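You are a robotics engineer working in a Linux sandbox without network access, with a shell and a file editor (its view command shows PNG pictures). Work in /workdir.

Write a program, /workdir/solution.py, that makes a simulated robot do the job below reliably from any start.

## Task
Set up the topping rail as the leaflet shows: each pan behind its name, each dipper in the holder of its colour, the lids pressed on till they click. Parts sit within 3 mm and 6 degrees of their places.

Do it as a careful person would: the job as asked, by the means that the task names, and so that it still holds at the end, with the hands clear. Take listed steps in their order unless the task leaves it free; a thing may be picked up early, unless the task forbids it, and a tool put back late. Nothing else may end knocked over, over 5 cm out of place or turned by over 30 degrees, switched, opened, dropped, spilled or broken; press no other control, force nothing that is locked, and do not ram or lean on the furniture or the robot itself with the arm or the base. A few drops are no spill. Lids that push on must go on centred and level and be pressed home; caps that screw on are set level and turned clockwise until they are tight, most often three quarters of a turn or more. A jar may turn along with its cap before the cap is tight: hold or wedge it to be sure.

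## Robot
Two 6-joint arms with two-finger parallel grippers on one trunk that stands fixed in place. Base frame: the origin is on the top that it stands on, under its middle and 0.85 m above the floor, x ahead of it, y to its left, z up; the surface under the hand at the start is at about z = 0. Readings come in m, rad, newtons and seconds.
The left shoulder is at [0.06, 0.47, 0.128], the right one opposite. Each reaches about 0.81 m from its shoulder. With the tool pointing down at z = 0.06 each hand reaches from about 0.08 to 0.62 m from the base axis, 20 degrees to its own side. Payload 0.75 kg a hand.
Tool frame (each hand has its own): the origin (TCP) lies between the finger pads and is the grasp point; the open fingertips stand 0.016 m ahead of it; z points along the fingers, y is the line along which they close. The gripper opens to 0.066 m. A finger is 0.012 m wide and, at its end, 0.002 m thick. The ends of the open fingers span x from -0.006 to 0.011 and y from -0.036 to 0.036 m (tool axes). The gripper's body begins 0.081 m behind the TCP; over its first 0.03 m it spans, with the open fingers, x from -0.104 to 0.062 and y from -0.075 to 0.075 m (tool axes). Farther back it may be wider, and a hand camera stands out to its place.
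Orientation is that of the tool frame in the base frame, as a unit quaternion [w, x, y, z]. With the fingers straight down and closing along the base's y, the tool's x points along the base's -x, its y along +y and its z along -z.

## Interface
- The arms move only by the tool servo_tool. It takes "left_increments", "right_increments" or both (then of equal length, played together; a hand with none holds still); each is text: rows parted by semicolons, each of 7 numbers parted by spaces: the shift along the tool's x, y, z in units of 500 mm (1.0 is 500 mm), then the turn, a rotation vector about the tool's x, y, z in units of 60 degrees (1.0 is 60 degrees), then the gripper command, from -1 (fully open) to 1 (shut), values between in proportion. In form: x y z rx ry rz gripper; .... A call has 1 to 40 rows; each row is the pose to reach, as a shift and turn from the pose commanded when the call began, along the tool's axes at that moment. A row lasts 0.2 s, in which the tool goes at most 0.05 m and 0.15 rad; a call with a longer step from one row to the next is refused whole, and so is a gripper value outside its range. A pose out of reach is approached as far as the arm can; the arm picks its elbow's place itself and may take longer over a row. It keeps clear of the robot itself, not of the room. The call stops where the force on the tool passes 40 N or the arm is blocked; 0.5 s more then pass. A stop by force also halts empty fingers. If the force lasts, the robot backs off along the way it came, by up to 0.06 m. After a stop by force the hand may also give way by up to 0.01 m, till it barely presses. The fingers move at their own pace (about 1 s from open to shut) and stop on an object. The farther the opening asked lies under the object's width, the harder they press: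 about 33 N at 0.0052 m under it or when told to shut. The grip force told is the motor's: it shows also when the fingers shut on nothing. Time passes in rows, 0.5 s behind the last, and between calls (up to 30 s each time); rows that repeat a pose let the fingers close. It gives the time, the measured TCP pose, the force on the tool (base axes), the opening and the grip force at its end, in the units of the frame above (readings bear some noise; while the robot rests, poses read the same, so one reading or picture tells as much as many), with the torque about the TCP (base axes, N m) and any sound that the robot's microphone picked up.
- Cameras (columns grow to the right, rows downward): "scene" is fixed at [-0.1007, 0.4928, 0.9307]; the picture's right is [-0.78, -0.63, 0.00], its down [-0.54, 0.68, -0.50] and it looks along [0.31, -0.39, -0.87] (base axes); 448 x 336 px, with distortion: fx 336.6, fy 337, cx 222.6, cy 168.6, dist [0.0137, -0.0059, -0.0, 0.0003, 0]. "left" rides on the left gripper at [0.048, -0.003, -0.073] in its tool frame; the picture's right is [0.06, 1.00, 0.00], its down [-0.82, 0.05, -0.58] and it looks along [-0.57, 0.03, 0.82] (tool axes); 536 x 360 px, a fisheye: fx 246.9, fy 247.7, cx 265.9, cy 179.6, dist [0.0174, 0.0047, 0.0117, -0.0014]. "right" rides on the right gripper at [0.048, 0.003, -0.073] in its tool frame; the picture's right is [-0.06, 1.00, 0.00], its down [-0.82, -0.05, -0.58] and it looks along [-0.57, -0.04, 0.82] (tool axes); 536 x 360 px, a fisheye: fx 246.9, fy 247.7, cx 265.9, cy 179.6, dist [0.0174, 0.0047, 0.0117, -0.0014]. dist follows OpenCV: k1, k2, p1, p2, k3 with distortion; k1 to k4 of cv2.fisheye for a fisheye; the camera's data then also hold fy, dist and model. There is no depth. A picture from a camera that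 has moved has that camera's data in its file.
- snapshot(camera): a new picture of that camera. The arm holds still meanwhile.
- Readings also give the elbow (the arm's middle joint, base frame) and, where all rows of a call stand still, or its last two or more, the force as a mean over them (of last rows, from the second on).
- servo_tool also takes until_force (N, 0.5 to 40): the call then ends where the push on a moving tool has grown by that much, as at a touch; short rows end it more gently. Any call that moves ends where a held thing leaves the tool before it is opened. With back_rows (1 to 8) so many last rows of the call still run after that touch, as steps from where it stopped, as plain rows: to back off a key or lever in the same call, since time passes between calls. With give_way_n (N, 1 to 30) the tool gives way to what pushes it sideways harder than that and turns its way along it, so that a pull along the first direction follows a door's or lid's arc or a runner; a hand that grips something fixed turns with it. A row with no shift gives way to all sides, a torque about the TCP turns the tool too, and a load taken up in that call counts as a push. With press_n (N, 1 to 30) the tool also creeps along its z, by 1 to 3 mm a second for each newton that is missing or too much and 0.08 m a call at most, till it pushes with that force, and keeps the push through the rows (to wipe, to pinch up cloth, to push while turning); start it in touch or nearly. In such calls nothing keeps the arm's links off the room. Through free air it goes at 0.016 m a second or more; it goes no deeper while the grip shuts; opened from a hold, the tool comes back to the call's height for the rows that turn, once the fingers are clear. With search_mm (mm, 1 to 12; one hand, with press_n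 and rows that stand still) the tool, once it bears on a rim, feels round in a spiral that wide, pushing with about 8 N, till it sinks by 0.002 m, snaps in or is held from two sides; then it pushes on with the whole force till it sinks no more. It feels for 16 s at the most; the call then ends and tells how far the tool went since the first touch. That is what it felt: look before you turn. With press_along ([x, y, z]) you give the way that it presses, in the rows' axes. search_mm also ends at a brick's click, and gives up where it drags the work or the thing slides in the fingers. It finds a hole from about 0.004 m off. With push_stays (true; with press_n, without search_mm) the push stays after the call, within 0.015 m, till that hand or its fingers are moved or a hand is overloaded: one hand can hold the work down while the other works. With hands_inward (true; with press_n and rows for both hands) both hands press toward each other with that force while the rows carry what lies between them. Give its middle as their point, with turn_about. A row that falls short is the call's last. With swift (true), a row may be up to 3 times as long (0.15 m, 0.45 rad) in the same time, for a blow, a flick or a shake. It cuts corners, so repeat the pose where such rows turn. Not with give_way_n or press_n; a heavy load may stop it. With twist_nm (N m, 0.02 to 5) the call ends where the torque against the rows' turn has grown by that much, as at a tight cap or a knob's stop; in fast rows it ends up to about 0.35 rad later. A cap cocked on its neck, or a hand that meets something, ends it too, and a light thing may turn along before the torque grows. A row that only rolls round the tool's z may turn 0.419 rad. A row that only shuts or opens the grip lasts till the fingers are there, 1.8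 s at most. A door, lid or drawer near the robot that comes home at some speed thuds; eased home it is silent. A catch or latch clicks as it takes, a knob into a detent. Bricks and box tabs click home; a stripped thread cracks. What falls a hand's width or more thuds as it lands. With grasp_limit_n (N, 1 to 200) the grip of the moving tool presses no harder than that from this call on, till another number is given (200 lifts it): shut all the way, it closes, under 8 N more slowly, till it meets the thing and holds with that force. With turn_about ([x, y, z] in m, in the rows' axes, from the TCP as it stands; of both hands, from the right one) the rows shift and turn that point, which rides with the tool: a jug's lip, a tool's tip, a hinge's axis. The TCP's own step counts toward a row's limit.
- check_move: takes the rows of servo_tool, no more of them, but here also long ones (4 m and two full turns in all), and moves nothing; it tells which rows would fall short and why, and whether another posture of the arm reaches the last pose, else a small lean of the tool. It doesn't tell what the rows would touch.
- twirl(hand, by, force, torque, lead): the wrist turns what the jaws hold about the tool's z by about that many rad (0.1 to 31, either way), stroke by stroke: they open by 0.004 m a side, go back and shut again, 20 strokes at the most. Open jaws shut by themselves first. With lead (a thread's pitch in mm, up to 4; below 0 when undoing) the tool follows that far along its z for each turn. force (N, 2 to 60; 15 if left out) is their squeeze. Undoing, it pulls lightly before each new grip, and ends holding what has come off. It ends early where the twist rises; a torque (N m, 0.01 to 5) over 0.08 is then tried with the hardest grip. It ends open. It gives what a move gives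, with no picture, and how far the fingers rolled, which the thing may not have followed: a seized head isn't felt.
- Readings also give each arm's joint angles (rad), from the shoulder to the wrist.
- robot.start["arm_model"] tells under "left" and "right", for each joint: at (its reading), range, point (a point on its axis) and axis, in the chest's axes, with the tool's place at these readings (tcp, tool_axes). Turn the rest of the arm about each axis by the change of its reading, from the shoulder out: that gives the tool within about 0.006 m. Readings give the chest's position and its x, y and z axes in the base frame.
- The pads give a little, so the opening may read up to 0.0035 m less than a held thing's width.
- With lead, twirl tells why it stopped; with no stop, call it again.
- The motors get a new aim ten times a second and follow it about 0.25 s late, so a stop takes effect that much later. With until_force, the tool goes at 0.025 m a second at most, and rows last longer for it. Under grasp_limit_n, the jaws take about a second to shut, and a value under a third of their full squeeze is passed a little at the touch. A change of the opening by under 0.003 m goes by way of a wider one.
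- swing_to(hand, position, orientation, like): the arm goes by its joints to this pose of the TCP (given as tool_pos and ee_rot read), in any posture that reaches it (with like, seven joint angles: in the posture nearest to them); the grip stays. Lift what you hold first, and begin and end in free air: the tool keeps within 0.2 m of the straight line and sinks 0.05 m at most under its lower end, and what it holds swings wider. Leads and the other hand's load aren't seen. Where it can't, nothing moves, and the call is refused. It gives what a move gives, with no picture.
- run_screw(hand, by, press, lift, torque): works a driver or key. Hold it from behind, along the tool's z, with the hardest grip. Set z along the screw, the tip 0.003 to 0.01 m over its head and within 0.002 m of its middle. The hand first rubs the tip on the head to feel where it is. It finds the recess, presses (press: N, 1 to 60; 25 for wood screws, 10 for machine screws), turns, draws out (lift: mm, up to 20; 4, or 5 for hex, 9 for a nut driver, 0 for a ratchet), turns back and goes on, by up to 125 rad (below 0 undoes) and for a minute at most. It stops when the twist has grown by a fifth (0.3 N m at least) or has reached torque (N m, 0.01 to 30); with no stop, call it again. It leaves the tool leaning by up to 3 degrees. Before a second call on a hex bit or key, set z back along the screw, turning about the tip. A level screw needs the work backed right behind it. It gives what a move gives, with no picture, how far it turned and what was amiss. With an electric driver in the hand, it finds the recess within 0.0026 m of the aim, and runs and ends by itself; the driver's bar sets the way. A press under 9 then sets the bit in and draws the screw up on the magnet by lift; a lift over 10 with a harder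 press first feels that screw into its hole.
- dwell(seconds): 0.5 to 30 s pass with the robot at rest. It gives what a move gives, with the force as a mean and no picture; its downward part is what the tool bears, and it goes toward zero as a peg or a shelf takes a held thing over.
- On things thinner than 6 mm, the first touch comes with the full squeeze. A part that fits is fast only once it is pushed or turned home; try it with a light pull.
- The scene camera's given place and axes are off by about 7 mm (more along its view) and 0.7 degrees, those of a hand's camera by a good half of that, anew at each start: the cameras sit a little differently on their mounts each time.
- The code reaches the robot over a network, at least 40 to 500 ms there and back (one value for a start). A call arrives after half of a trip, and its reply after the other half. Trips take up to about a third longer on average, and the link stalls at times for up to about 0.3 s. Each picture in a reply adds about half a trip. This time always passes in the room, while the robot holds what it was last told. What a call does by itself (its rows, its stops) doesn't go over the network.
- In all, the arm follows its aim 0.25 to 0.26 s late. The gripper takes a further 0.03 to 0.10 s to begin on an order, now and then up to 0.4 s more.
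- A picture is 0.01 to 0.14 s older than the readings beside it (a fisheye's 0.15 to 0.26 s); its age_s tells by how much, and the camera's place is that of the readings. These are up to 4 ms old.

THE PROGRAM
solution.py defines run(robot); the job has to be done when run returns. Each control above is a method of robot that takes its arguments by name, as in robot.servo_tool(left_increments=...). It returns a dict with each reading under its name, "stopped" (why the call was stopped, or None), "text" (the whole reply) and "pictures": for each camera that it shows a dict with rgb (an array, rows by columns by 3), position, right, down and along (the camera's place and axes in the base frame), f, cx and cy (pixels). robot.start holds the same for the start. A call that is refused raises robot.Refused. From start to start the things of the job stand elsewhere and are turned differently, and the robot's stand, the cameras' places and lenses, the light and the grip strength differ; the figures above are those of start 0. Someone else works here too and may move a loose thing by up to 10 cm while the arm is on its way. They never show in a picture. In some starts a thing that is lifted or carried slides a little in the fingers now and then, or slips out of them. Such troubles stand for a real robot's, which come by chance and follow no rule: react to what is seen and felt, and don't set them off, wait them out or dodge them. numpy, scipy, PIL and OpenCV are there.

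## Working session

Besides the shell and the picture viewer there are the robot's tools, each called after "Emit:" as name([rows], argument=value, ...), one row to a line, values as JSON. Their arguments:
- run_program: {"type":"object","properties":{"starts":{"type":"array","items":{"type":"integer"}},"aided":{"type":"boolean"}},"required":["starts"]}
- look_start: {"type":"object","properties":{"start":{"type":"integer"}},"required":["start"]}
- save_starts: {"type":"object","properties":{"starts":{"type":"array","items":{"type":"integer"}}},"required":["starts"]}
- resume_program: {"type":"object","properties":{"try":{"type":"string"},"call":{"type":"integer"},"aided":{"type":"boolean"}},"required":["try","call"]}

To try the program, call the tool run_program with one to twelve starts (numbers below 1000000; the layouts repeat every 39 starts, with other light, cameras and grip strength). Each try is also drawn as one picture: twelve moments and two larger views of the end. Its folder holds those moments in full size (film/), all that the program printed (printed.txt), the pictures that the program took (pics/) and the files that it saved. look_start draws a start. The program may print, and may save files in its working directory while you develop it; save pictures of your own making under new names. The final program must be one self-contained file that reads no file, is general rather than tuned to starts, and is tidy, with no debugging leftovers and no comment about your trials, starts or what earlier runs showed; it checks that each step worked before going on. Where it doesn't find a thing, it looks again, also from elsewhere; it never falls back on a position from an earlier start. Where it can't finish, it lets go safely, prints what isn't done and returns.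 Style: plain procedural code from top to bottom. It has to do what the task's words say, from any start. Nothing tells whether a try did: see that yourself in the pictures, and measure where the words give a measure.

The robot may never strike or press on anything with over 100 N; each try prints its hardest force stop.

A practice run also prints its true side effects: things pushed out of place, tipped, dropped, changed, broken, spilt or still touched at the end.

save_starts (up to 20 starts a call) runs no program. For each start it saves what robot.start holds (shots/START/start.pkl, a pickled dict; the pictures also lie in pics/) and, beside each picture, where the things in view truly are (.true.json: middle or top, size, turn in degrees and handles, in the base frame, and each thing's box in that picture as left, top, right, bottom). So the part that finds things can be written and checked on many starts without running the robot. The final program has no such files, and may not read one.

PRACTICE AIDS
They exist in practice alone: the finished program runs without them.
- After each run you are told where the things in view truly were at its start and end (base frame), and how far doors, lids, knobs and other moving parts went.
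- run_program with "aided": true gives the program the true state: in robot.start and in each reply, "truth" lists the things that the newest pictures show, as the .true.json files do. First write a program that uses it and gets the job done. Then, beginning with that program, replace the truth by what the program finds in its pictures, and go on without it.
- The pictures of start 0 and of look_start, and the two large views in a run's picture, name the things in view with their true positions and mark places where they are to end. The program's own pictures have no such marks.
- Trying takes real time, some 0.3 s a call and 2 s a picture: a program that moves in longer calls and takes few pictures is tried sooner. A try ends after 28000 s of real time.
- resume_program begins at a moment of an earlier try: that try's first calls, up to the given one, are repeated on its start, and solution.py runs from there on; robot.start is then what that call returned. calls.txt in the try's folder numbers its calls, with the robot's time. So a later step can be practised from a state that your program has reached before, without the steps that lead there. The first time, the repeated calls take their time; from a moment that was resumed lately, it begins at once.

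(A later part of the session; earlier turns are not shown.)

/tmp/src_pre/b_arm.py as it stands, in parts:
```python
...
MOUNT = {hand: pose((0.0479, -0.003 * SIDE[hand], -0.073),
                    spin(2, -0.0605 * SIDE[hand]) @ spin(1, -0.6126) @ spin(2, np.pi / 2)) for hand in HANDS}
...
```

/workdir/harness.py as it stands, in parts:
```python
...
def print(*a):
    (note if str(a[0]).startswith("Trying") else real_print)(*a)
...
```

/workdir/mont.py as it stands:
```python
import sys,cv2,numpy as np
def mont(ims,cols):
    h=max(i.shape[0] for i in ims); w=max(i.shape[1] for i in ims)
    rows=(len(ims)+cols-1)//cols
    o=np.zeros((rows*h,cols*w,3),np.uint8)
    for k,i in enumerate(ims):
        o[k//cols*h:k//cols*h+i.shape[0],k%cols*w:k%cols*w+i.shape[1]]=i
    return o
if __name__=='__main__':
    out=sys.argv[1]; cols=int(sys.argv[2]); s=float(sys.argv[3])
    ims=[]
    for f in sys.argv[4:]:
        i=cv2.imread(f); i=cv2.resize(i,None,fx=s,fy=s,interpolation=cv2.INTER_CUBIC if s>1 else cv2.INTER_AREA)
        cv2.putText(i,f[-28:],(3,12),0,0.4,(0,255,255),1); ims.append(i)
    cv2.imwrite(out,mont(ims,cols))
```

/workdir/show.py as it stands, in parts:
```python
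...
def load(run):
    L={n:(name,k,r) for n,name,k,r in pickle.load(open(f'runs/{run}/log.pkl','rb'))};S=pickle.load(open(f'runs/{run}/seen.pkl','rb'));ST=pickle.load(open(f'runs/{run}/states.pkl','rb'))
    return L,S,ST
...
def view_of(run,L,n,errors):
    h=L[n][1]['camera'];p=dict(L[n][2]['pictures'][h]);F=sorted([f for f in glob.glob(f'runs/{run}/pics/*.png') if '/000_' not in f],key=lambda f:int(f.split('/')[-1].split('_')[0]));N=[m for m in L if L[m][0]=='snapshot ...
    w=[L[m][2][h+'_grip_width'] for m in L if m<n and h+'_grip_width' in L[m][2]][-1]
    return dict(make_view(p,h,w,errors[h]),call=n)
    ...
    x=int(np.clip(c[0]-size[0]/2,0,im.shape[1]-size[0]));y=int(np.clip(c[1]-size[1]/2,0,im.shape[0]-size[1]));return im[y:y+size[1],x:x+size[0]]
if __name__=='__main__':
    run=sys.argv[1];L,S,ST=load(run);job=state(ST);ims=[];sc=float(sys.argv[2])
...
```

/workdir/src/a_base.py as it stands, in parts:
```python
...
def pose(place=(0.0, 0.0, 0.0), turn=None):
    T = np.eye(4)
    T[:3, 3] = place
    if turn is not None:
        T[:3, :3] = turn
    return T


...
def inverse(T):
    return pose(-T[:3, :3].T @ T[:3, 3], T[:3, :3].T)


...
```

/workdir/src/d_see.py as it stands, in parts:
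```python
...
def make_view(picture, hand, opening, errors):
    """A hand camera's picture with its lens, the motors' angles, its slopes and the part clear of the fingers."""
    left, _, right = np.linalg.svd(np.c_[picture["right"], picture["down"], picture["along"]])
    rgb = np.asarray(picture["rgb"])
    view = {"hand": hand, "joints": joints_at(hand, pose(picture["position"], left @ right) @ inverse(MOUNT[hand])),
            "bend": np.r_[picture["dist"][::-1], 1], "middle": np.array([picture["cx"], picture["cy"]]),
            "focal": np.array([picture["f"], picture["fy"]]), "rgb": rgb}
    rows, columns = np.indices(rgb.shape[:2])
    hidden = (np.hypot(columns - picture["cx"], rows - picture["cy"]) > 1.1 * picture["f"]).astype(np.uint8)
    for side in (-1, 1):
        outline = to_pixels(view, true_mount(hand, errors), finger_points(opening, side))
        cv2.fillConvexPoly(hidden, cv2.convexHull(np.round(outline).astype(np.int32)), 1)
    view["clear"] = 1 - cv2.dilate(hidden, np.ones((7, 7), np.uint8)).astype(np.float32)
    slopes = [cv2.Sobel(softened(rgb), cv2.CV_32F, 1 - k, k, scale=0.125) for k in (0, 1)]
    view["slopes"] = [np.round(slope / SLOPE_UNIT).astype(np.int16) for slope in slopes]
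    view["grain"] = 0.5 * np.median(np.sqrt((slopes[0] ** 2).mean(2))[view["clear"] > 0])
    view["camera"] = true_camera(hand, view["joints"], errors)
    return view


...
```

Emit:
run_program(starts=[155,156,157,158,159,160,161,162,163,164,165,166], aided=false)

```text
start 155: the program ran to its end; ended at 1343 s after 579 calls; force stops 1, the hardest at 42 N; side effects: none; picture: runs/024_start155/film.png
truly, at the start (base frame, m): topping rail middle [0.35, 0.0, 0.043], turned -89.0 degrees; tapioca pan middle [0.41, 0.228, 0.033], turned -92.0 degrees; dipper middle [0.227, -0.234, 0.064], turned -79.0 degrees; mango jelly pan middle [0.265, 0.378, 0.033], turned -96.0 degrees; dipper middle [0.288, -0.223, 0.064], turned -79.0 degrees; red bean pan middle [0.419, 0.357, 0.033], turned -93.0 degrees; dipper middle [0.166, -0.246, 0.064], turned -79.0 degrees; ice pack middle [0.295, 0.241, 0.017], turned -94.0 degrees; support bar middle [0.127, -0.303, 0.007], turned -171.0 degrees; ice pack middle [0.144, 0.041, 0.011], turned -143.0 degrees; support bar middle [0.169, -0.05, 0.007], turned -103.0 degrees; pan lid middle [0.397, -0.246, 0.02], turned -144.0 degrees; pan lid middle [0.403, -0.379, 0.02], turned -79.0 degrees; pan lid middle [0.249, -0.416, 0.02], turned -79.0 degrees; left topping tray middle [0.335, 0.303, 0.005], turned -94.0 degrees; right topping tray middle [0.303, -0.325, 0.005], turned -79.0 degrees
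truly, at the end (base frame, m): topping rail middle [0.35, 0.0, 0.043], turned -89.0 degrees; tapioca pan middle [0.376, 0.089, 0.062], turned 90.0 degrees; dipper middle [0.291, 0.09, 0.08], turned -89.0 degrees; mango jelly pan middle [0.376, -0.001, 0.062], turned 91.0 degrees; dipper middle [0.291, -0.001, 0.08], turned -89.0 degrees; red bean pan middle [0.377, -0.09, 0.062], turned 91.0 degrees; dipper middle [0.292, -0.091, 0.08], turned -89.0 degrees; support bar middle [0.377, -0.045, 0.078], turned 91.0 degrees; support bar middle [0.377, 0.045, 0.078], turned -89.0 degrees; pan lid middle [0.377, -0.09, 0.096], turned 91.0 degrees; pan lid middle [0.376, 0.089, 0.096], turned 91.0 degrees; pan lid middle [0.376, -0.001, 0.096], turned 91.0 degrees; right topping tray middle [0.304, -0.324, 0.005], turned -79.0 degrees; left topping tray middle [0.335, 0.303, 0.005], turned -94.0 degrees; water pitcher lid middle [0.616, 0.538, 0.288], turned -111.0 degrees; water pitcher middle [0.599, 0.544, 0.15], turned -111.0 degrees
truly, parts that move: coffee scale tare key slides from 0 (shut) to 2 (open) mm: -0 at the start, -0 to -0 on the way, -0 at the end; coffee scale power key slides from 0 (shut) to 2 (open) mm: -0 at the start, -0 to -0 on the way, -0 at the end; middle bench drawer slides from 0 (shut) to 340 (open) mm: 0 at the start, 0 to 0 on the way, 0 at the end; pocket scale tare key slides from 0 (shut) to 2 (open) mm: -0 at the start, -0 to -0 on the way, -0 at the end
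Trying again, as the pack isn't where it was.
Trying again, as the right arm was stopped: stopped in row 9 (right hand): the force on the tool passed its limit at 42 N (the readings are from after the stop); the commanded pose is now the measured one.
The rail is set up.

start 156: the program ran to its end; ended at 1459 s after 655 calls; force stops 0; side effects: none; picture: runs/024_start156/film.png
truly, at the start (base frame, m): topping rail middle [0.335, 0.041, 0.043], turned -90.0 degrees; tapioca pan middle [0.421, 0.324, 0.033], turned -78.0 degrees; dipper middle [0.3, -0.161, 0.064], turned -89.0 degrees; mango jelly pan middle [0.244, 0.435, 0.033], turned -82.0 degrees; dipper middle [0.362, -0.16, 0.064], turned -89.0 degrees; red bean pan middle [0.398, 0.452, 0.033], turned -79.0 degrees; dipper middle [0.238, -0.162, 0.064], turned -89.0 degrees; ice pack middle [0.133, 0.103, 0.011], turned -58.0 degrees; support bar middle [0.289, -0.219, 0.013], turned -89.0 degrees; ice pack middle [0.481, 0.029, 0.011], turned -82.0 degrees; support bar middle [0.144, -0.228, 0.007], turned -176.0 degrees; pan lid middle [0.447, -0.211, 0.02], turned -89.0 degrees; pan lid middle [0.43, -0.315, 0.02], turned 90.0 degrees; pan lid middle [0.292, -0.344, 0.02], turned -89.0 degrees; left topping tray middle [0.33, 0.379, 0.005], turned -80.0 degrees; right topping tray middle [0.36, -0.263, 0.005], turned -89.0 degrees
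truly, at the end (base frame, m): topping rail middle [0.335, 0.041, 0.043], turned -90.0 degrees; tapioca pan middle [0.361, 0.131, 0.062], turned 90.0 degrees; dipper middle [0.278, 0.13, 0.08], turned -91.0 degrees; mango jelly pan middle [0.363, 0.039, 0.062], turned 90.0 degrees; dipper middle [0.276, 0.04, 0.08], turned -90.0 degrees; red bean pan middle [0.362, -0.051, 0.062], turned -91.0 degrees; dipper middle [0.276, -0.049, 0.08], turned -90.0 degrees; ice pack middle [0.362, -0.024, 0.017], turned -90.0 degrees; support bar middle [0.362, -0.005, 0.078], turned -90.0 degrees; ice pack middle [0.364, 0.101, 0.017], turned -89.0 degrees; support bar middle [0.363, 0.086, 0.078], turned -90.0 degrees; pan lid middle [0.363, 0.039, 0.096], turned -90.0 degrees; pan lid middle [0.361, 0.131, 0.096], turned -91.0 degrees; pan lid middle [0.362, -0.051, 0.096], turned 89.0 degrees; left topping tray middle [0.33, 0.379, 0.005], turned -80.0 degrees; right topping tray middle [0.36, -0.263, 0.005], turned -89.0 degrees
truly, parts that move: middle bench drawer slides from 0 (shut) to 340 (open) mm: 0 at the start, 0 to 0 on the way, 0 at the end; coffee scale tare key slides from 0 (shut) to 2 (open) mm: -0 at the start, -0 to -0 on the way, -0 at the end; coffee scale power key slides from 0 (shut) to 2 (open) mm: -0 at the start, -0 to -0 on the way, -0 at the end
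The rail is set up.

start 157: the program ran to its end; ended at 1251 s after 569 calls; force stops 0; side effects: none; picture: runs/024_start157/film.png
truly, at the start (base frame, m): topping rail middle [0.326, 0.023, 0.043], turned 177.0 degrees; tapioca pan middle [0.388, 0.2, 0.033], turned -90.0 degrees; dipper middle [0.276, -0.254, 0.064], turned -88.0 degrees; mango jelly pan middle [0.239, 0.347, 0.033], turned -94.0 degrees; dipper middle [0.338, -0.252, 0.064], turned -88.0 degrees; red bean pan middle [0.394, 0.33, 0.033], turned -91.0 degrees; dipper middle [0.214, -0.257, 0.064], turned -88.0 degrees; ice pack middle [0.273, 0.21, 0.017], turned -92.0 degrees; support bar middle [0.29, -0.335, 0.013], turned 81.0 degrees; ice pack middle [0.115, 0.034, 0.011], turned 72.0 degrees; support bar middle [0.062, -0.278, 0.007], turned 54.0 degrees; pan lid middle [0.438, -0.299, 0.02], turned 74.0 degrees; pan lid middle [0.429, -0.423, 0.02], turned -88.0 degrees; pan lid middle [0.281, -0.431, 0.02], turned -167.0 degrees; left topping tray middle [0.311, 0.274, 0.005], turned -92.0 degrees; topping rail leaflet middle [0.616, 0.038, 0.133], turned -93.0 degrees
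truly, at the end (base frame, m): topping rail middle [0.326, 0.023, 0.043], turned 177.0 degrees; tapioca pan middle [0.415, -0.01, 0.062], turned 177.0 degrees; dipper middle [0.419, 0.075, 0.08], turned 177.0 degrees; mango jelly pan middle [0.324, -0.004, 0.062], turned 177.0 degrees; dipper middle [0.329, 0.081, 0.08], turned 178.0 degrees; red bean pan middle [0.235, -0.002, 0.062], turned 178.0 degrees; dipper middle [0.239, 0.084, 0.08], turned 178.0 degrees; ice pack middle [0.259, -0.002, 0.017], turned 177.0 degrees; support bar middle [0.369, -0.006, 0.078], turned -3.0 degrees; ice pack middle [0.386, -0.008, 0.017], turned 177.0 degrees; support bar middle [0.279, -0.003, 0.078], turned 178.0 degrees; pan lid middle [0.415, -0.01, 0.096], turned -3.0 degrees; pan lid middle [0.324, -0.004, 0.096], turned -2.0 degrees; pan lid middle [0.235, -0.002, 0.096], turned -2.0 degrees; right topping tray middle [0.338, -0.355, 0.005], turned -88.0 degrees; water pitcher lid middle [0.566, 0.538, 0.288], turned -111.0 degrees
truly, parts that move: coffee scale tare key slides from 0 (shut) to 2 (open) mm: -0 at the start, -0 to -0 on the way, -0 at the end; pocket scale power key slides from 0 (shut) to 2 (open) mm: -0 at the start, -0 to -0 on the way, -0 at the end; pocket scale tare key slides from 0 (shut) to 2 (open) mm: -0 at the start, -0 to -0 on the way, -0 at the end; middle bench drawer slides from 0 (shut) to 340 (open) mm: 0 at the start, 0 to 0 on the way, 0 at the end
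Trying again, as the lid isn't where it was.
The rail is set up.

start 158: the program ran to its end; ended at 1415 s after 621 calls; force stops 0; side effects: none; picture: runs/024_start158/film.png
truly, at the start (base frame, m): topping rail middle [0.35, 0.044, 0.043], turned -90.0 degrees; tapioca pan middle [0.456, 0.28, 0.033], turned -25.0 degrees; dipper middle [0.265, -0.15, 0.064], turned -92.0 degrees; mango jelly pan middle [0.28, 0.415, 0.033], turned -89.0 degrees; dipper middle [0.327, -0.152, 0.064], turned -92.0 degrees; red bean pan middle [0.435, 0.414, 0.033], turned -86.0 degrees; dipper middle [0.203, -0.148, 0.064], turned -92.0 degrees; ice pack middle [0.057, 0.29, 0.011], turned 103.0 degrees; support bar middle [0.576, -0.356, 0.007], turned -45.0 degrees; ice pack middle [0.112, 0.138, 0.011], turned -140.0 degrees; support bar middle [0.23, -0.261, 0.013], turned 95.0 degrees; pan lid middle [0.409, -0.209, 0.02], turned -92.0 degrees; pan lid middle [0.404, -0.33, 0.02], turned -92.0 degrees; pan lid middle [0.246, -0.333, 0.02], turned -92.0 degrees; right topping tray middle [0.319, -0.255, 0.005], turned -92.0 degrees; left topping tray middle [0.358, 0.35, 0.005], turned -87.0 degrees
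truly, at the end (base frame, m): topping rail middle [0.35, 0.044, 0.043], turned -90.0 degrees; tapioca pan middle [0.378, 0.134, 0.062], turned 89.0 degrees; dipper middle [0.294, 0.134, 0.08], turned -91.0 degrees; mango jelly pan middle [0.377, 0.045, 0.062], turned -91.0 degrees; dipper middle [0.293, 0.043, 0.08], turned -91.0 degrees; red bean pan middle [0.377, -0.047, 0.062], turned 89.0 degrees; dipper middle [0.292, -0.045, 0.08], turned -91.0 degrees; ice pack middle [0.378, 0.105, 0.017], turned -90.0 degrees; support bar middle [0.378, 0.089, 0.078], turned 89.0 degrees; ice pack middle [0.378, -0.021, 0.017], turned -91.0 degrees; support bar middle [0.378, -0.001, 0.078], turned -90.0 degrees; pan lid middle [0.378, 0.134, 0.096], turned 89.0 degrees; pan lid middle [0.377, 0.045, 0.096], turned 89.0 degrees; pan lid middle [0.377, -0.047, 0.096], turned 89.0 degrees; left topping tray middle [0.358, 0.35, 0.005], turned -87.0 degrees; right topping tray middle [0.319, -0.255, 0.005], turned -92.0 degrees
truly, parts that move: middle bench drawer slides from 0 (shut) to 340 (open) mm: 0 at the start, 0 to 0 on the way, 0 at the end; coffee scale tare key slides from 0 (shut) to 2 (open) mm: -0 at the start, -0 to -0 on the way, -0 at the end; coffee scale power key slides from 0 (shut) to 2 (open) mm: -0 at the start, -0 to -0 on the way, -0 at the end; pocket scale tare key slides from 0 (shut) to 2 (open) mm: -0 at the start, -0 to -0 on the way, -0 at the end; right bench drawer slides from 0 (shut) to 340 (open) mm: 0 at the start, 0 to 0 on the way, 0 at the end
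Trying again, as the lid isn't where it was.
The rail is set up.

start 159: the program ran to its end; ended at 1563 s after 631 calls; force stops 0; side effects: none; picture: runs/024_start159/film.png
truly, at the start (base frame, m): topping rail middle [0.294, -0.111, 0.043], turned 90.0 degrees; tapioca pan middle [0.36, 0.123, 0.033], turned -95.0 degrees; dipper middle [0.237, -0.359, 0.064], turned -89.0 degrees; mango jelly pan middle [0.224, 0.281, 0.033], turned -99.0 degrees; dipper middle [0.299, -0.358, 0.064], turned -89.0 degrees; red bean pan middle [0.376, 0.252, 0.033], turned -96.0 degrees; dipper middle [0.175, -0.361, 0.064], turned -89.0 degrees; ice pack middle [0.247, 0.142, 0.017], turned -97.0 degrees; support bar middle [0.226, -0.418, 0.013], turned -89.0 degrees; ice pack middle [0.045, -0.152, 0.011], turned -56.0 degrees; support bar middle [0.227, -0.46, 0.013], turned -89.0 degrees; pan lid middle [0.384, -0.409, 0.02], turned -89.0 degrees; pan lid middle [0.387, -0.531, 0.02], turned -89.0 degrees; pan lid middle [0.229, -0.543, 0.02], turned -89.0 degrees; water pitcher lid middle [0.566, 0.438, 0.288], turned -111.0 degrees; water pitcher middle [0.549, 0.444, 0.15], turned -111.0 degrees
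truly, at the end (base frame, m): topping rail middle [0.294, -0.111, 0.043], turned 90.0 degrees; tapioca pan middle [0.267, -0.201, 0.062], turned -90.0 degrees; dipper middle [0.351, -0.201, 0.08], turned 90.0 degrees; mango jelly pan middle [0.266, -0.112, 0.062], turned -90.0 degrees; dipper middle [0.354, -0.111, 0.08], turned 90.0 degrees; red bean pan middle [0.265, -0.02, 0.062], turned -90.0 degrees; dipper middle [0.352, -0.021, 0.08], turned 90.0 degrees; ice pack middle [0.266, -0.046, 0.017], turned 90.0 degrees; support bar middle [0.266, -0.067, 0.078], turned -90.0 degrees; ice pack middle [0.267, -0.173, 0.017], turned 90.0 degrees; support bar middle [0.266, -0.156, 0.078], turned -90.0 degrees; pan lid middle [0.265, -0.02, 0.096], turned -91.0 degrees; pan lid middle [0.267, -0.201, 0.096], turned -90.0 degrees; pan lid middle [0.266, -0.112, 0.096], turned -90.0 degrees; right topping tray middle [0.297, -0.461, 0.005], turned -89.0 degrees; water pitcher middle [0.549, 0.444, 0.15], turned -111.0 degrees
truly, parts that move: pocket scale tare key slides from 0 (shut) to 2 (open) mm: -0 at the start, -0 to -0 on the way, -0 at the end; pocket scale power key slides from 0 (shut) to 2 (open) mm: -0 at the start, -0 to -0 on the way, -0 at the end; coffee scale tare key slides from 0 (shut) to 2 (open) mm: -0 at the start, -0 to -0 on the way, -0 at the end; middle bench drawer slides from 0 (shut) to 340 (open) mm: 0 at the start, 0 to 0 on the way, 0 at the end
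The rail is set up.

start 160: the program ran to its end; ended at 1526 s after 708 calls; force stops 0; side effects: none; picture: runs/024_start160/film.png
truly, at the start (base frame, m): topping rail middle [0.341, 0.039, 0.043], turned -89.0 degrees; tapioca pan middle [0.399, 0.304, 0.033], turned -87.0 degrees; dipper middle [0.29, -0.187, 0.064], turned -87.0 degrees; mango jelly pan middle [0.242, 0.442, 0.033], turned -91.0 degrees; dipper middle [0.352, -0.184, 0.064], turned -87.0 degrees; red bean pan middle [0.397, 0.434, 0.033], turned -88.0 degrees; dipper middle [0.228, -0.19, 0.064], turned -87.0 degrees; ice pack middle [0.284, 0.307, 0.017], turned -89.0 degrees; support bar middle [0.291, -0.278, 0.013], turned -110.0 degrees; ice pack middle [0.142, 0.111, 0.011], turned 112.0 degrees; support bar middle [0.158, -0.101, 0.007], turned 2.0 degrees; pan lid middle [0.438, -0.233, 0.02], turned -87.0 degrees; pan lid middle [0.444, -0.355, 0.02], turned -87.0 degrees; pan lid middle [0.287, -0.371, 0.02], turned -87.0 degrees; left topping tray middle [0.318, 0.373, 0.005], turned -89.0 degrees; right topping tray middle [0.353, -0.287, 0.005], turned -87.0 degrees
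truly, at the end (base frame, m): topping rail middle [0.341, 0.039, 0.043], turned -89.0 degrees; tapioca pan middle [0.367, 0.131, 0.062], turned 91.0 degrees; dipper middle [0.28, 0.128, 0.08], turned -90.0 degrees; mango jelly pan middle [0.369, 0.039, 0.062], turned 91.0 degrees; dipper middle [0.282, 0.037, 0.08], turned -89.0 degrees; red bean pan middle [0.37, -0.051, 0.062], turned -89.0 degrees; dipper middle [0.286, -0.052, 0.08], turned -89.0 degrees; ice pack middle [0.368, 0.102, 0.017], turned -89.0 degrees; support bar middle [0.37, -0.005, 0.078], turned 91.0 degrees; ice pack middle [0.37, -0.025, 0.017], turned -88.0 degrees; support bar middle [0.368, 0.085, 0.078], turned -89.0 degrees; pan lid middle [0.37, -0.051, 0.096], turned -89.0 degrees; pan lid middle [0.367, 0.131, 0.096], turned 91.0 degrees; pan lid middle [0.369, 0.039, 0.096], turned -89.0 degrees; left topping tray middle [0.318, 0.373, 0.005], turned -89.0 degrees; right topping tray middle [0.353, -0.287, 0.005], turned -87.0 degrees
truly, parts that move: middle bench drawer slides from 0 (shut) to 340 (open) mm: 0 at the start, 0 to 0 on the way, 0 at the end; coffee scale tare key slides from 0 (shut) to 2 (open) mm: -0 at the start, -0 to -0 on the way, -0 at the end; coffee scale power key slides from 0 (shut) to 2 (open) mm: -0 at the start, -0 to -0 on the way, -0 at the end
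The rail is set up.

start 161: the program ran to its end; ended at 1230 s after 559 calls; force stops 0; side effects: none; picture: runs/024_start161/film.png
truly, at the start (base frame, m): topping rail middle [0.346, 0.043, 0.043], turned -96.0 degrees; tapioca pan middle [0.382, 0.295, 0.033], turned -96.0 degrees; dipper middle [0.287, -0.162, 0.064], turned -90.0 degrees; mango jelly pan middle [0.248, 0.455, 0.033], turned -100.0 degrees; dipper middle [0.349, -0.162, 0.064], turned -90.0 degrees; red bean pan middle [0.4, 0.424, 0.033], turned -97.0 degrees; dipper middle [0.225, -0.162, 0.064], turned -90.0 degrees; ice pack middle [0.109, 0.125, 0.011], turned -163.0 degrees; support bar middle [0.168, -0.031, 0.007], turned -140.0 degrees; ice pack middle [0.191, 0.326, 0.017], turned -98.0 degrees; support bar middle [0.242, -0.446, 0.007], turned 86.0 degrees; pan lid middle [0.433, -0.215, 0.02], turned -90.0 degrees; pan lid middle [0.433, -0.337, 0.02], turned -90.0 degrees; pan lid middle [0.275, -0.345, 0.02], turned -90.0 degrees; left topping tray middle [0.312, 0.375, 0.005], turned -98.0 degrees; right topping tray middle [0.345, -0.265, 0.005], turned -90.0 degrees
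truly, at the end (base frame, m): topping rail middle [0.346, 0.043, 0.043], turned -96.0 degrees; tapioca pan middle [0.382, 0.131, 0.062], turned 84.0 degrees; dipper middle [0.297, 0.138, 0.08], turned -96.0 degrees; mango jelly pan middle [0.374, 0.039, 0.062], turned 84.0 degrees; dipper middle [0.289, 0.048, 0.08], turned -96.0 degrees; red bean pan middle [0.365, -0.051, 0.062], turned 84.0 degrees; dipper middle [0.28, -0.042, 0.08], turned -95.0 degrees; ice pack middle [0.367, -0.024, 0.017], turned -96.0 degrees; support bar middle [0.378, 0.084, 0.078], turned 84.0 degrees; ice pack middle [0.38, 0.101, 0.017], turned -95.0 degrees; support bar middle [0.369, -0.005, 0.078], turned -96.0 degrees; pan lid middle [0.374, 0.039, 0.096], turned -95.0 degrees; pan lid middle [0.365, -0.051, 0.096], turned -96.0 degrees; pan lid middle [0.382, 0.131, 0.096], turned 84.0 degrees; left topping tray middle [0.312, 0.375, 0.005], turned -98.0 degrees; right topping tray middle [0.345, -0.265, 0.005], turned -90.0 degrees
truly, parts that move: middle bench drawer slides from 0 (shut) to 340 (open) mm: 0 at the start, 0 to 0 on the way, 0 at the end; coffee scale power key slides from 0 (shut) to 2 (open) mm: -0 at the start, -0 to -0 on the way, -0 at the end; coffee scale tare key slides from 0 (shut) to 2 (open) mm: -0 at the start, -0 to -0 on the way, -0 at the end
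The rail is set up.

start 162: the program ran to its end; ended at 1203 s after 567 calls; force stops 0; side effects: none; picture: runs/024_start162/film.png
truly, at the start (base frame, m): topping rail middle [0.356, -0.014, 0.043], turned -86.0 degrees; tapioca pan middle [0.417, 0.239, 0.033], turned -68.0 degrees; dipper middle [0.305, -0.233, 0.064], turned -100.0 degrees; mango jelly pan middle [0.266, 0.363, 0.033], turned -89.0 degrees; dipper middle [0.366, -0.244, 0.064], turned -100.0 degrees; red bean pan middle [0.422, 0.36, 0.033], turned -86.0 degrees; dipper middle [0.244, -0.222, 0.064], turned -100.0 degrees; ice pack middle [0.312, 0.229, 0.017], turned -87.0 degrees; support bar middle [0.183, -0.003, 0.007], turned 64.0 degrees; ice pack middle [0.136, 0.129, 0.011], turned -30.0 degrees; support bar middle [0.136, -0.099, 0.007], turned -128.0 degrees; pan lid middle [0.439, -0.31, 0.02], turned -100.0 degrees; pan lid middle [0.419, -0.431, 0.02], turned -100.0 degrees; pan lid middle [0.262, -0.411, 0.02], turned -100.0 degrees; left topping tray middle [0.344, 0.296, 0.005], turned -87.0 degrees; right topping tray middle [0.344, -0.345, 0.005], turned -100.0 degrees
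truly, at the end (base frame, m): topping rail middle [0.356, -0.014, 0.043], turned -86.0 degrees; tapioca pan middle [0.378, 0.077, 0.062], turned -85.0 degrees; dipper middle [0.292, 0.07, 0.08], turned -86.0 degrees; mango jelly pan middle [0.383, -0.013, 0.062], turned 93.0 degrees; dipper middle [0.299, -0.019, 0.08], turned -86.0 degrees; red bean pan middle [0.392, -0.103, 0.062], turned 94.0 degrees; dipper middle [0.305, -0.109, 0.08], turned -85.0 degrees; ice pack middle [0.378, 0.048, 0.017], turned -86.0 degrees; support bar middle [0.381, 0.032, 0.078], turned 94.0 degrees; support bar middle [0.387, -0.057, 0.078], turned -86.0 degrees; pan lid middle [0.392, -0.103, 0.096], turned 94.0 degrees; pan lid middle [0.378, 0.077, 0.096], turned 95.0 degrees; pan lid middle [0.383, -0.013, 0.096], turned 93.0 degrees; right topping tray middle [0.344, -0.345, 0.005], turned -100.0 degrees; left topping tray middle [0.344, 0.296, 0.005], turned -87.0 degrees; water pitcher lid middle [0.616, 0.538, 0.288], turned -111.0 degrees
truly, parts that move: coffee scale tare key slides from 0 (shut) to 2 (open) mm: -0 at the start, -0 to -0 on the way, -0 at the end; coffee scale power key slides from 0 (shut) to 2 (open) mm: -0 at the start, -0 to -0 on the way, -0 at the end; middle bench drawer slides from 0 (shut) to 340 (open) mm: 0 at the start, 0 to 0 on the way, 0 at the end; right bench drawer slides from 0 (shut) to 340 (open) mm: 0 at the start, 0 to 0 on the way, 0 at the end; pocket scale tare key slides from 0 (shut) to 2 (open) mm: -0 at the start, -0 to -0 on the way, -0 at the end
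The rail is set up.

start 163: the program ran to its end; ended at 1443 s after 688 calls; force stops 0; side effects: none; picture: runs/024_start163/film.png
truly, at the start (base frame, m): topping rail middle [0.3, -0.057, 0.043], turned -89.0 degrees; tapioca pan middle [0.447, 0.198, 0.033], turned -81.0 degrees; dipper middle [0.268, -0.257, 0.064], turned -89.0 degrees; mango jelly pan middle [0.276, 0.318, 0.033], turned -85.0 degrees; dipper middle [0.33, -0.256, 0.064], turned -89.0 degrees; red bean pan middle [0.431, 0.327, 0.033], turned -82.0 degrees; dipper middle [0.206, -0.258, 0.064], turned -89.0 degrees; ice pack middle [0.333, 0.189, 0.017], turned -83.0 degrees; support bar middle [0.474, -0.618, 0.007], turned 113.0 degrees; ice pack middle [0.255, 0.179, 0.017], turned -83.0 degrees; support bar middle [0.098, -0.125, 0.007], turned 123.0 degrees; pan lid middle [0.415, -0.307, 0.02], turned -89.0 degrees; pan lid middle [0.429, -0.439, 0.02], turned 101.0 degrees; pan lid middle [0.275, -0.422, 0.02], turned 137.0 degrees; left topping tray middle [0.359, 0.258, 0.005], turned -83.0 degrees; right topping tray middle [0.328, -0.359, 0.005], turned -89.0 degrees
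truly, at the end (base frame, m): topping rail middle [0.3, -0.057, 0.043], turned -89.0 degrees; tapioca pan middle [0.327, 0.033, 0.062], turned -89.0 degrees; dipper middle [0.241, 0.033, 0.08], turned -90.0 degrees; mango jelly pan middle [0.328, -0.056, 0.062], turned -89.0 degrees; dipper middle [0.242, -0.058, 0.08], turned -89.0 degrees; red bean pan middle [0.329, -0.148, 0.062], turned 91.0 degrees; dipper middle [0.243, -0.148, 0.08], turned -89.0 degrees; support bar middle [0.329, -0.102, 0.078], turned -90.0 degrees; support bar middle [0.328, -0.012, 0.078], turned -89.0 degrees; pan lid middle [0.328, -0.056, 0.096], turned 91.0 degrees; pan lid middle [0.327, 0.033, 0.096], turned -89.0 degrees; pan lid middle [0.329, -0.148, 0.096], turned -89.0 degrees; right topping tray middle [0.328, -0.359, 0.005], turned -89.0 degrees; left topping tray middle [0.359, 0.258, 0.005], turned -83.0 degrees; water pitcher middle [0.599, 0.494, 0.15], turned -111.0 degrees
truly, parts that move: middle bench drawer slides from 0 (shut) to 340 (open) mm: 0 at the start, 0 to 0 on the way, 0 at the end; coffee scale tare key slides from 0 (shut) to 2 (open) mm: -0 at the start, -0 to -0 on the way, -0 at the end
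The rail is set up.

start 164: the program ran to its end; ended at 1627 s after 744 calls; force stops 0; side effects: none; picture: runs/024_start164/film.png
truly, at the start (base frame, m): topping rail middle [0.304, -0.113, 0.043], turned -96.0 degrees; tapioca pan middle [0.347, 0.119, 0.033], turned -90.0 degrees; dipper middle [0.218, -0.339, 0.064], turned -85.0 degrees; mango jelly pan middle [0.197, 0.264, 0.033], turned -94.0 degrees; dipper middle [0.28, -0.333, 0.064], turned -85.0 degrees; red bean pan middle [0.351, 0.249, 0.033], turned -91.0 degrees; dipper middle [0.157, -0.344, 0.064], turned -85.0 degrees; ice pack middle [0.232, 0.127, 0.017], turned -92.0 degrees; support bar middle [0.058, -0.228, 0.007], turned -128.0 degrees; ice pack middle [0.154, 0.13, 0.017], turned -92.0 degrees; support bar middle [0.292, -0.45, 0.013], turned -175.0 degrees; pan lid middle [0.368, -0.379, 0.02], turned -85.0 degrees; pan lid middle [0.379, -0.501, 0.02], turned -85.0 degrees; pan lid middle [0.222, -0.522, 0.02], turned -85.0 degrees; water pitcher lid middle [0.566, 0.438, 0.288], turned -111.0 degrees; water pitcher middle [0.549, 0.444, 0.15], turned -111.0 degrees
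truly, at the end (base frame, m): topping rail middle [0.304, -0.113, 0.043], turned -96.0 degrees; tapioca pan middle [0.341, -0.026, 0.062], turned -96.0 degrees; dipper middle [0.255, -0.018, 0.08], turned -96.0 degrees; mango jelly pan middle [0.333, -0.115, 0.062], turned 84.0 degrees; dipper middle [0.247, -0.106, 0.08], turned -96.0 degrees; red bean pan middle [0.322, -0.206, 0.062], turned 84.0 degrees; dipper middle [0.236, -0.196, 0.08], turned -96.0 degrees; support bar middle [0.327, -0.16, 0.078], turned 84.0 degrees; support bar middle [0.336, -0.071, 0.078], turned 84.0 degrees; pan lid middle [0.333, -0.115, 0.096], turned 84.0 degrees; pan lid middle [0.341, -0.026, 0.096], turned 84.0 degrees; pan lid middle [0.322, -0.206, 0.096], turned 84.0 degrees; right topping tray middle [0.285, -0.436, 0.005], turned -85.0 degrees; water pitcher lid middle [0.566, 0.438, 0.288], turned -111.0 degrees; water pitcher middle [0.549, 0.444, 0.15], turned -111.0 degrees; left topping tray middle [0.269, 0.191, 0.005], turned -92.0 degrees
truly, parts that move: pocket scale tare key slides from 0 (shut) to 2 (open) mm: -0 at the start, -0 to -0 on the way, -0 at the end; pocket scale power key slides from 0 (shut) to 2 (open) mm: -0 at the start, -0 to -0 on the way, -0 at the end; coffee scale tare key slides from 0 (shut) to 2 (open) mm: -0 at the start, -0 to -0 on the way, -0 at the end; middle bench drawer slides from 0 (shut) to 340 (open) mm: 0 at the start, 0 to 0 on the way, 0 at the end
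Trying again, as the fingers missed the pack.
The rail is set up.

start 165: the program ran to its end; ended at 1379 s after 636 calls; force stops 0; side effects: none; picture: runs/024_start165/film.png
truly, at the start (base frame, m): topping rail middle [0.348, -0.122, 0.043], turned -91.0 degrees; tapioca pan middle [0.421, 0.168, 0.033], turned -75.0 degrees; dipper middle [0.263, -0.355, 0.064], turned -80.0 degrees; mango jelly pan middle [0.239, 0.269, 0.033], turned -79.0 degrees; dipper middle [0.324, -0.344, 0.064], turned -80.0 degrees; red bean pan middle [0.405, 0.294, 0.033], turned -90.0 degrees; dipper middle [0.202, -0.366, 0.064], turned -80.0 degrees; ice pack middle [0.164, -0.128, 0.011], turned -104.0 degrees; support bar middle [0.262, -0.414, 0.013], turned -80.0 degrees; ice pack middle [0.131, 0.056, 0.011], turned 123.0 degrees; support bar middle [0.506, -0.141, 0.007], turned 7.0 degrees; pan lid middle [0.416, -0.38, 0.02], turned -80.0 degrees; pan lid middle [0.438, -0.5, 0.02], turned -80.0 degrees; pan lid middle [0.264, -0.538, 0.02], turned 146.0 degrees; water pitcher middle [0.599, 0.444, 0.15], turned -111.0 degrees; water pitcher lid middle [0.616, 0.438, 0.288], turned -111.0 degrees
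truly, at the end (base frame, m): topping rail middle [0.348, -0.122, 0.043], turned -91.0 degrees; tapioca pan middle [0.379, -0.033, 0.062], turned -91.0 degrees; dipper middle [0.291, -0.029, 0.08], turned -92.0 degrees; mango jelly pan middle [0.377, -0.122, 0.062], turned 89.0 degrees; dipper middle [0.289, -0.12, 0.08], turned -92.0 degrees; red bean pan middle [0.374, -0.212, 0.062], turned 89.0 degrees; dipper middle [0.289, -0.21, 0.08], turned -91.0 degrees; support bar middle [0.377, -0.077, 0.078], turned 89.0 degrees; support bar middle [0.375, -0.168, 0.078], turned -91.0 degrees; pan lid middle [0.374, -0.212, 0.096], turned 89.0 degrees; pan lid middle [0.377, -0.122, 0.096], turned 89.0 degrees; pan lid middle [0.379, -0.033, 0.096], turned 88.0 degrees; right topping tray middle [0.339, -0.446, 0.005], turned -80.0 degrees; water pitcher middle [0.599, 0.444, 0.15], turned -111.0 degrees; left topping tray middle [0.328, 0.218, 0.005], turned -77.0 degrees
truly, parts that move: middle bench drawer slides from 0 (shut) to 340 (open) mm: 0 at the start, 0 to 0 on the way, 0 at the end; coffee scale tare key slides from 0 (shut) to 2 (open) mm: -0 at the start, -0 to -0 on the way, -0 at the end; pocket scale tare key slides from 0 (shut) to 2 (open) mm: -0 at the start, -0 to -0 on the way, -0 at the end; right bench drawer slides from 0 (shut) to 340 (open) mm: 0 at the start, 0 to 0 on the way, 0 at the end
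Trying again, as the right arm was stopped: stopped in row 10 (right hand): the held thing left the tool; the commanded pose is now the measured one.
The rail is set up.

start 166: the program ran to its end; ended at 1260 s after 612 calls; force stops 0; side effects: none; picture: runs/024_start166/film.png
truly, at the start (base frame, m): topping rail middle [0.367, -0.069, 0.043], turned -88.0 degrees; tapioca pan middle [0.395, 0.204, 0.033], turned 17.0 degrees; dipper middle [0.298, -0.273, 0.064], turned -96.0 degrees; mango jelly pan middle [0.212, 0.31, 0.033], turned -74.0 degrees; dipper middle [0.36, -0.279, 0.064], turned -96.0 degrees; red bean pan middle [0.363, 0.349, 0.033], turned -71.0 degrees; dipper middle [0.237, -0.266, 0.064], turned -96.0 degrees; ice pack middle [0.292, 0.194, 0.017], turned -72.0 degrees; support bar middle [0.28, -0.329, 0.013], turned -96.0 degrees; ice pack middle [0.218, 0.17, 0.017], turned -72.0 degrees; support bar middle [0.163, -0.04, 0.007], turned -21.0 degrees; pan lid middle [0.438, -0.341, 0.02], turned -96.0 degrees; pan lid middle [0.425, -0.462, 0.02], turned -96.0 degrees; pan lid middle [0.267, -0.453, 0.02], turned -96.0 degrees; right topping tray middle [0.345, -0.381, 0.005], turned -96.0 degrees; left topping tray middle [0.305, 0.267, 0.005], turned -72.0 degrees
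truly, at the end (base frame, m): topping rail middle [0.367, -0.069, 0.043], turned -88.0 degrees; tapioca pan middle [0.39, 0.02, 0.062], turned 92.0 degrees; dipper middle [0.305, 0.019, 0.08], turned -88.0 degrees; mango jelly pan middle [0.396, -0.068, 0.062], turned 92.0 degrees; dipper middle [0.309, -0.071, 0.08], turned -88.0 degrees; red bean pan middle [0.4, -0.159, 0.062], turned 92.0 degrees; dipper middle [0.311, -0.162, 0.08], turned -88.0 degrees; support bar middle [0.393, -0.024, 0.078], turned -88.0 degrees; support bar middle [0.396, -0.113, 0.078], turned 92.0 degrees; pan lid middle [0.4, -0.159, 0.096], turned 92.0 degrees; pan lid middle [0.39, 0.02, 0.096], turned 93.0 degrees; pan lid middle [0.396, -0.068, 0.096], turned 92.0 degrees; right topping tray middle [0.345, -0.381, 0.005], turned -96.0 degrees; left topping tray middle [0.306, 0.267, 0.005], turned -72.0 degrees; water pitcher lid middle [0.616, 0.488, 0.288], turned -111.0 degrees; water pitcher middle [0.599, 0.494, 0.15], turned -111.0 degrees
truly, parts that move: coffee scale tare key slides from 0 (shut) to 2 (open) mm: -0 at the start, -0 to -0 on the way, -0 at the end; middle bench drawer slides from 0 (shut) to 340 (open) mm: 0 at the start, 0 to 0 on the way, 0 at the end
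The rail is set up.
```

```bash
cd /workdir; ls runs/024_start155 runs/024_start155/film; head -c 600 runs/024_start155/printed.txt; echo; sed -n 1,3p runs/024_start155/calls.txt; grep -n -i "stop" runs/024_start155/calls.txt | head; ls runs/024_start155/pics | head -5; ls runs/024_start155/pics | wc -l
```

```text
runs/024_start155:
calls.txt
film
film.png
pics
printed.txt
solution.py

runs/024_start155/film:
00_0s.png
01_53s.png
02_98s.png
03_151s.png
04_247s.png
05_348s.png
06_432s.png
07_600s.png
08_825s.png
09_1022s.png
10_1205s.png
11_1343s.png
Trying again, as the pack isn't where it was.
Trying again, as the right arm was stopped: stopped in row 9 (right hand): the force on the tool passed its limit at 42 N (the readings are from after the stop); the commanded pose is now the measured one.
The rail is set up.

1 3.9 s servo_tool
2 8.7 s servo_tool
3 12.0 s servo_tool
000_left.json
000_left.png
000_right.json
000_right.png
000_scene.json
374
```

View /workdir/runs/024_start155/film.png

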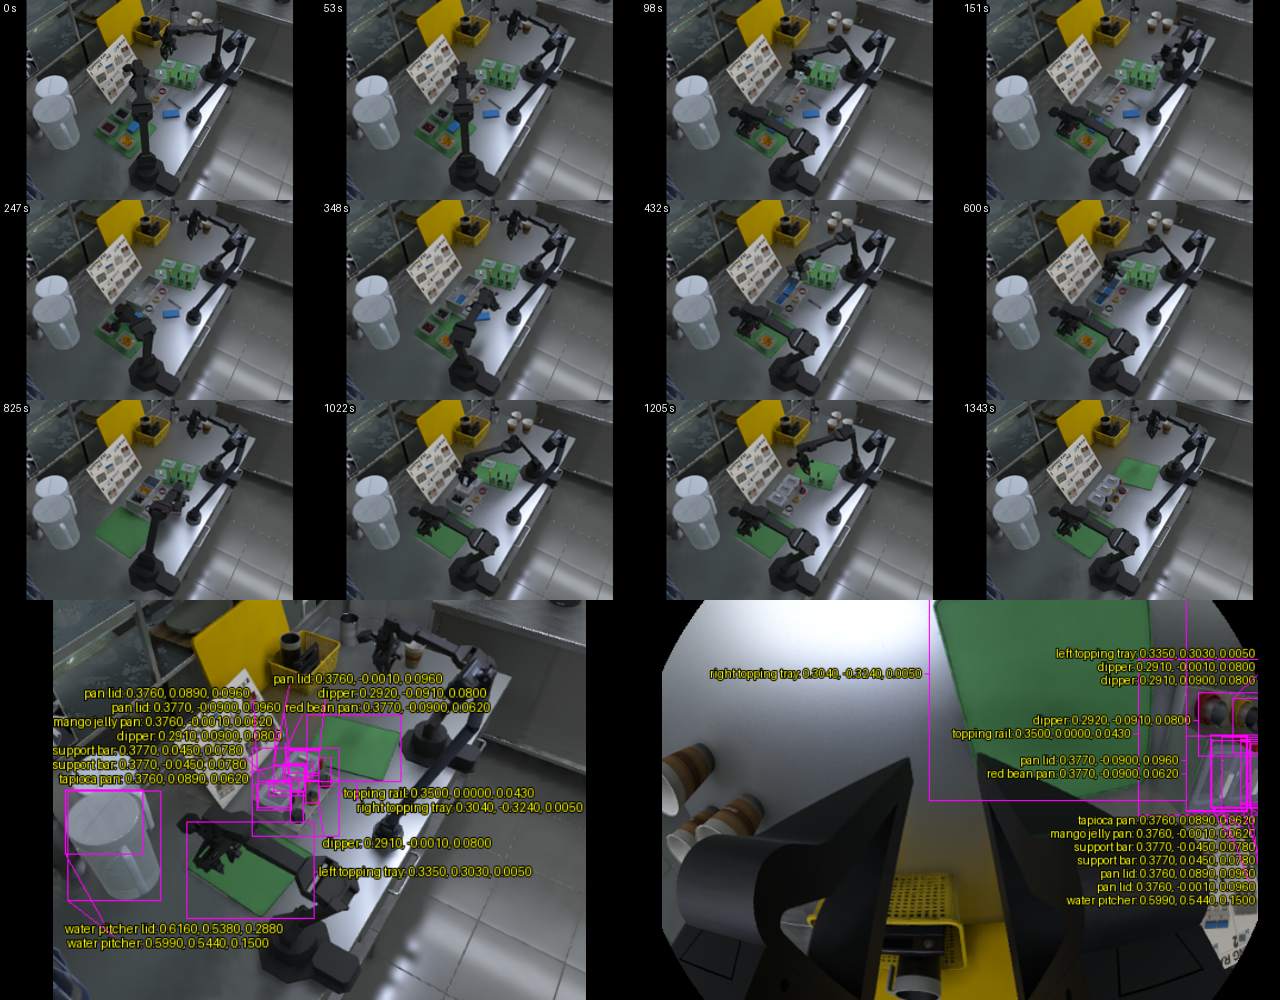

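```bash
cd /workdir; export OMP_NUM_THREADS=1 OPENBLAS_NUM_THREADS=1; cat > pz.py <<'E'
from lib import *
import json
def pics(run):
    F=sorted([f for f in glob.glob(f'runs/{run}/pics/*.png') if '/000_' not in f],key=lambda f:int(f.split('/')[-1].split('_')[0]))
    C=[l.split() for l in open(f'runs/{run}/calls.txt') if 'snapshot' in l]
    return list(zip(C[::-1],F[::-1]))[::-1]
if __name__=='__main__':
    run=sys.argv[1];P=pics(run)
    if sys.argv[2]=='list':
        o=[]
        for c,f in P:
            if not int(sys.argv[3])<=int(c[0])<=int(sys.argv[4]): continue
            d=json.load(open(f[:-3]+'json'));h='left' if 'left' in f else 'right'
            T=pose(d['position'],np.c_[d['right'],d['down'],d['along']])@inverse(MOUNT[h])
            o.append('%s%s(%d,%d,%d)'%(c[0],h[0],*(T[:3,3]*1e3)))
        print(' '.join(o))
    else:
        ims=[]
        for c,f in P:
            if c[0] in sys.argv[2:]:
                im=np.uint8((cv2.imread(f)/255.)**.7*255);cv2.putText(im,c[0],(3,14),0,.5,(0,255,255),1);ims.append(im)
        cv2.imwrite('v/a.png',mont(ims,min(3,len(ims))))
E
python3 pz.py 024_start155 list 85 600
```

```text
88l(295,289,84) 91l(297,286,58) 93l(297,287,58) 95l(295,285,30) 98l(298,288,86) 100l(376,94,163) 105l(378,93,64) 109l(377,93,136) 113l(398,85,165) 117l(346,68,166) 119l(354,70,169) 126r(179,63,83) 133l(239,52,195) 135l(212,88,190) 137l(192,94,208) 139l(122,99,200) 146r(160,69,84) 149r(159,67,56) 151r(159,68,28) 154r(158,67,82) 158r(381,-88,170) 164r(380,-88,70) 168r(380,-88,145) 170r(382,-96,169) 172r(378,-66,168) 174r(349,-77,168) 178r(132,-313,75) 181r(131,-313,49) 190l(160,-42,71) 192l(163,-42,48) 194l(162,-43,21) 197l(162,-43,74) 199l(368,51,126) 206l(368,49,107) 208l(368,49,95) 211l(367,50,138) 214l(395,66,172) 217l(359,57,230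) 219l(323,37,218) 226r(134,-319,74) 229r(132,-319,48) 231r(131,-319,20) 234r(132,-320,75) 238r(365,-46,124) 243r(364,-47,110) 247r(363,-48,138) 250r(332,-32,222) 253r(373,-94,221) 256r(342,-85,214) 263l(406,232,113) 266l(409,232,88) 268l(409,231,60) 271l(410,231,117) 274l(378,96,162) 278l(379,96,101) 280l(379,95,102) 282l(380,95,102) 286l(378,96,140) 289l(402,131,172) 291l(333,129,187) 294l(369,119,169) 298l(266,385,117) 301l(268,384,91) 303l(268,383,63) 306l(270,384,120) 309l(375,5,168) 314l(379,3,104) 318l(378,4,138) 320l(337,14,194) 322l(335,58,178) 325l(380,31,162) 331l(414,361,112) 334l(417,361,88) 336l(416,360,59) 339l(418,360,118) 342l(133,6,110) 353r(131,2,110) 356r(132,-1,84) 358r(132,-1,56) 361r(133,0,112) 364r(386,-93,162) 368r(381,-92,101) 372r(380,-92,138) 374r(369,-117,172) 377r(364,-132,163) 379r(386,-118,183) 383r(397,-245,85) 387r(397,-244,61) 389r(396,-244,33) 392r(395,-245,86) 395r(383,-92,158) 399r(382,-92,120) 404r(382,-92,156) 406r(374,-95,225) 409r(347,-74,229) 412r(354,-105,232) 416r(251,-411,88) 419r(251,-411,62) 421r(251,-411,34) 424r(250,-412,90) 427r(379,-8,155) 432r(378,-10,122) 435r(379,-9,123) 441r(378,-9,166) 443r(410,-46,178) 446r(381,-53,185) 448r(368,-34,193) 452r(403,-367,88) 455r(405,-368,63) 457r(404,-367,35) 460r(404,-368,88) 464r(377,75,154) 470r(375,79,122) 472r(376,76,121) 478r(375,77,158) 480r(377,24,234) 484r(331,65,193) 486r(338,58,177) 491r(189,-245,167) 493r(189,-244,140) 495r(188,-243,112) 498r(189,-245,167) 500r(302,-92,159) 504r(313,-93,144) 508r(313,-93,178) 510r(306,-67,174) 513r(298,-116,176) 515r(242,-75,164) 520r(306,-225,166) 523r(305,-225,141) 525r(305,-223,113) 528r(305,-224,167) 530r(299,-4,160) 534r(309,-4,144) 538r(308,-6,178) 540r(296,-17,168) 542r(292,-17,165) 545r(271,20,173) 551r(247,-236,166) 554r(244,-237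,141) 556r(243,-235,113) 559r(245,-239,167) 561r(297,82,161) 565r(308,84,143) 569r(308,84,185) 571r(269,68,159) 574r(233,46,167) 577r(297,69,171)
```

```bash
cd /workdir; export OMP_NUM_THREADS=1 OPENBLAS_NUM_THREADS=1; sed -n 176,190p runs/024_start155/calls.txt | tr '\n' ';'; python3 pz.py 024_start155 178 181 226 229 231 234
```

```text
176 443.0 s servo_tool;177 444.5 s servo_tool;178 444.7 s snapshot;179 447.5 s servo_tool;180 450.3 s servo_tool;181 450.5 s snapshot;182 453.2 s servo_tool;183 454.5 s servo_tool;184 459.1 s servo_tool;185 467.7 s servo_tool;186 467.9 s check_move;187 472.7 s servo_tool;188 476.0 s servo_tool;189 477.5 s servo_tool;190 477.7 s snapshot;
```

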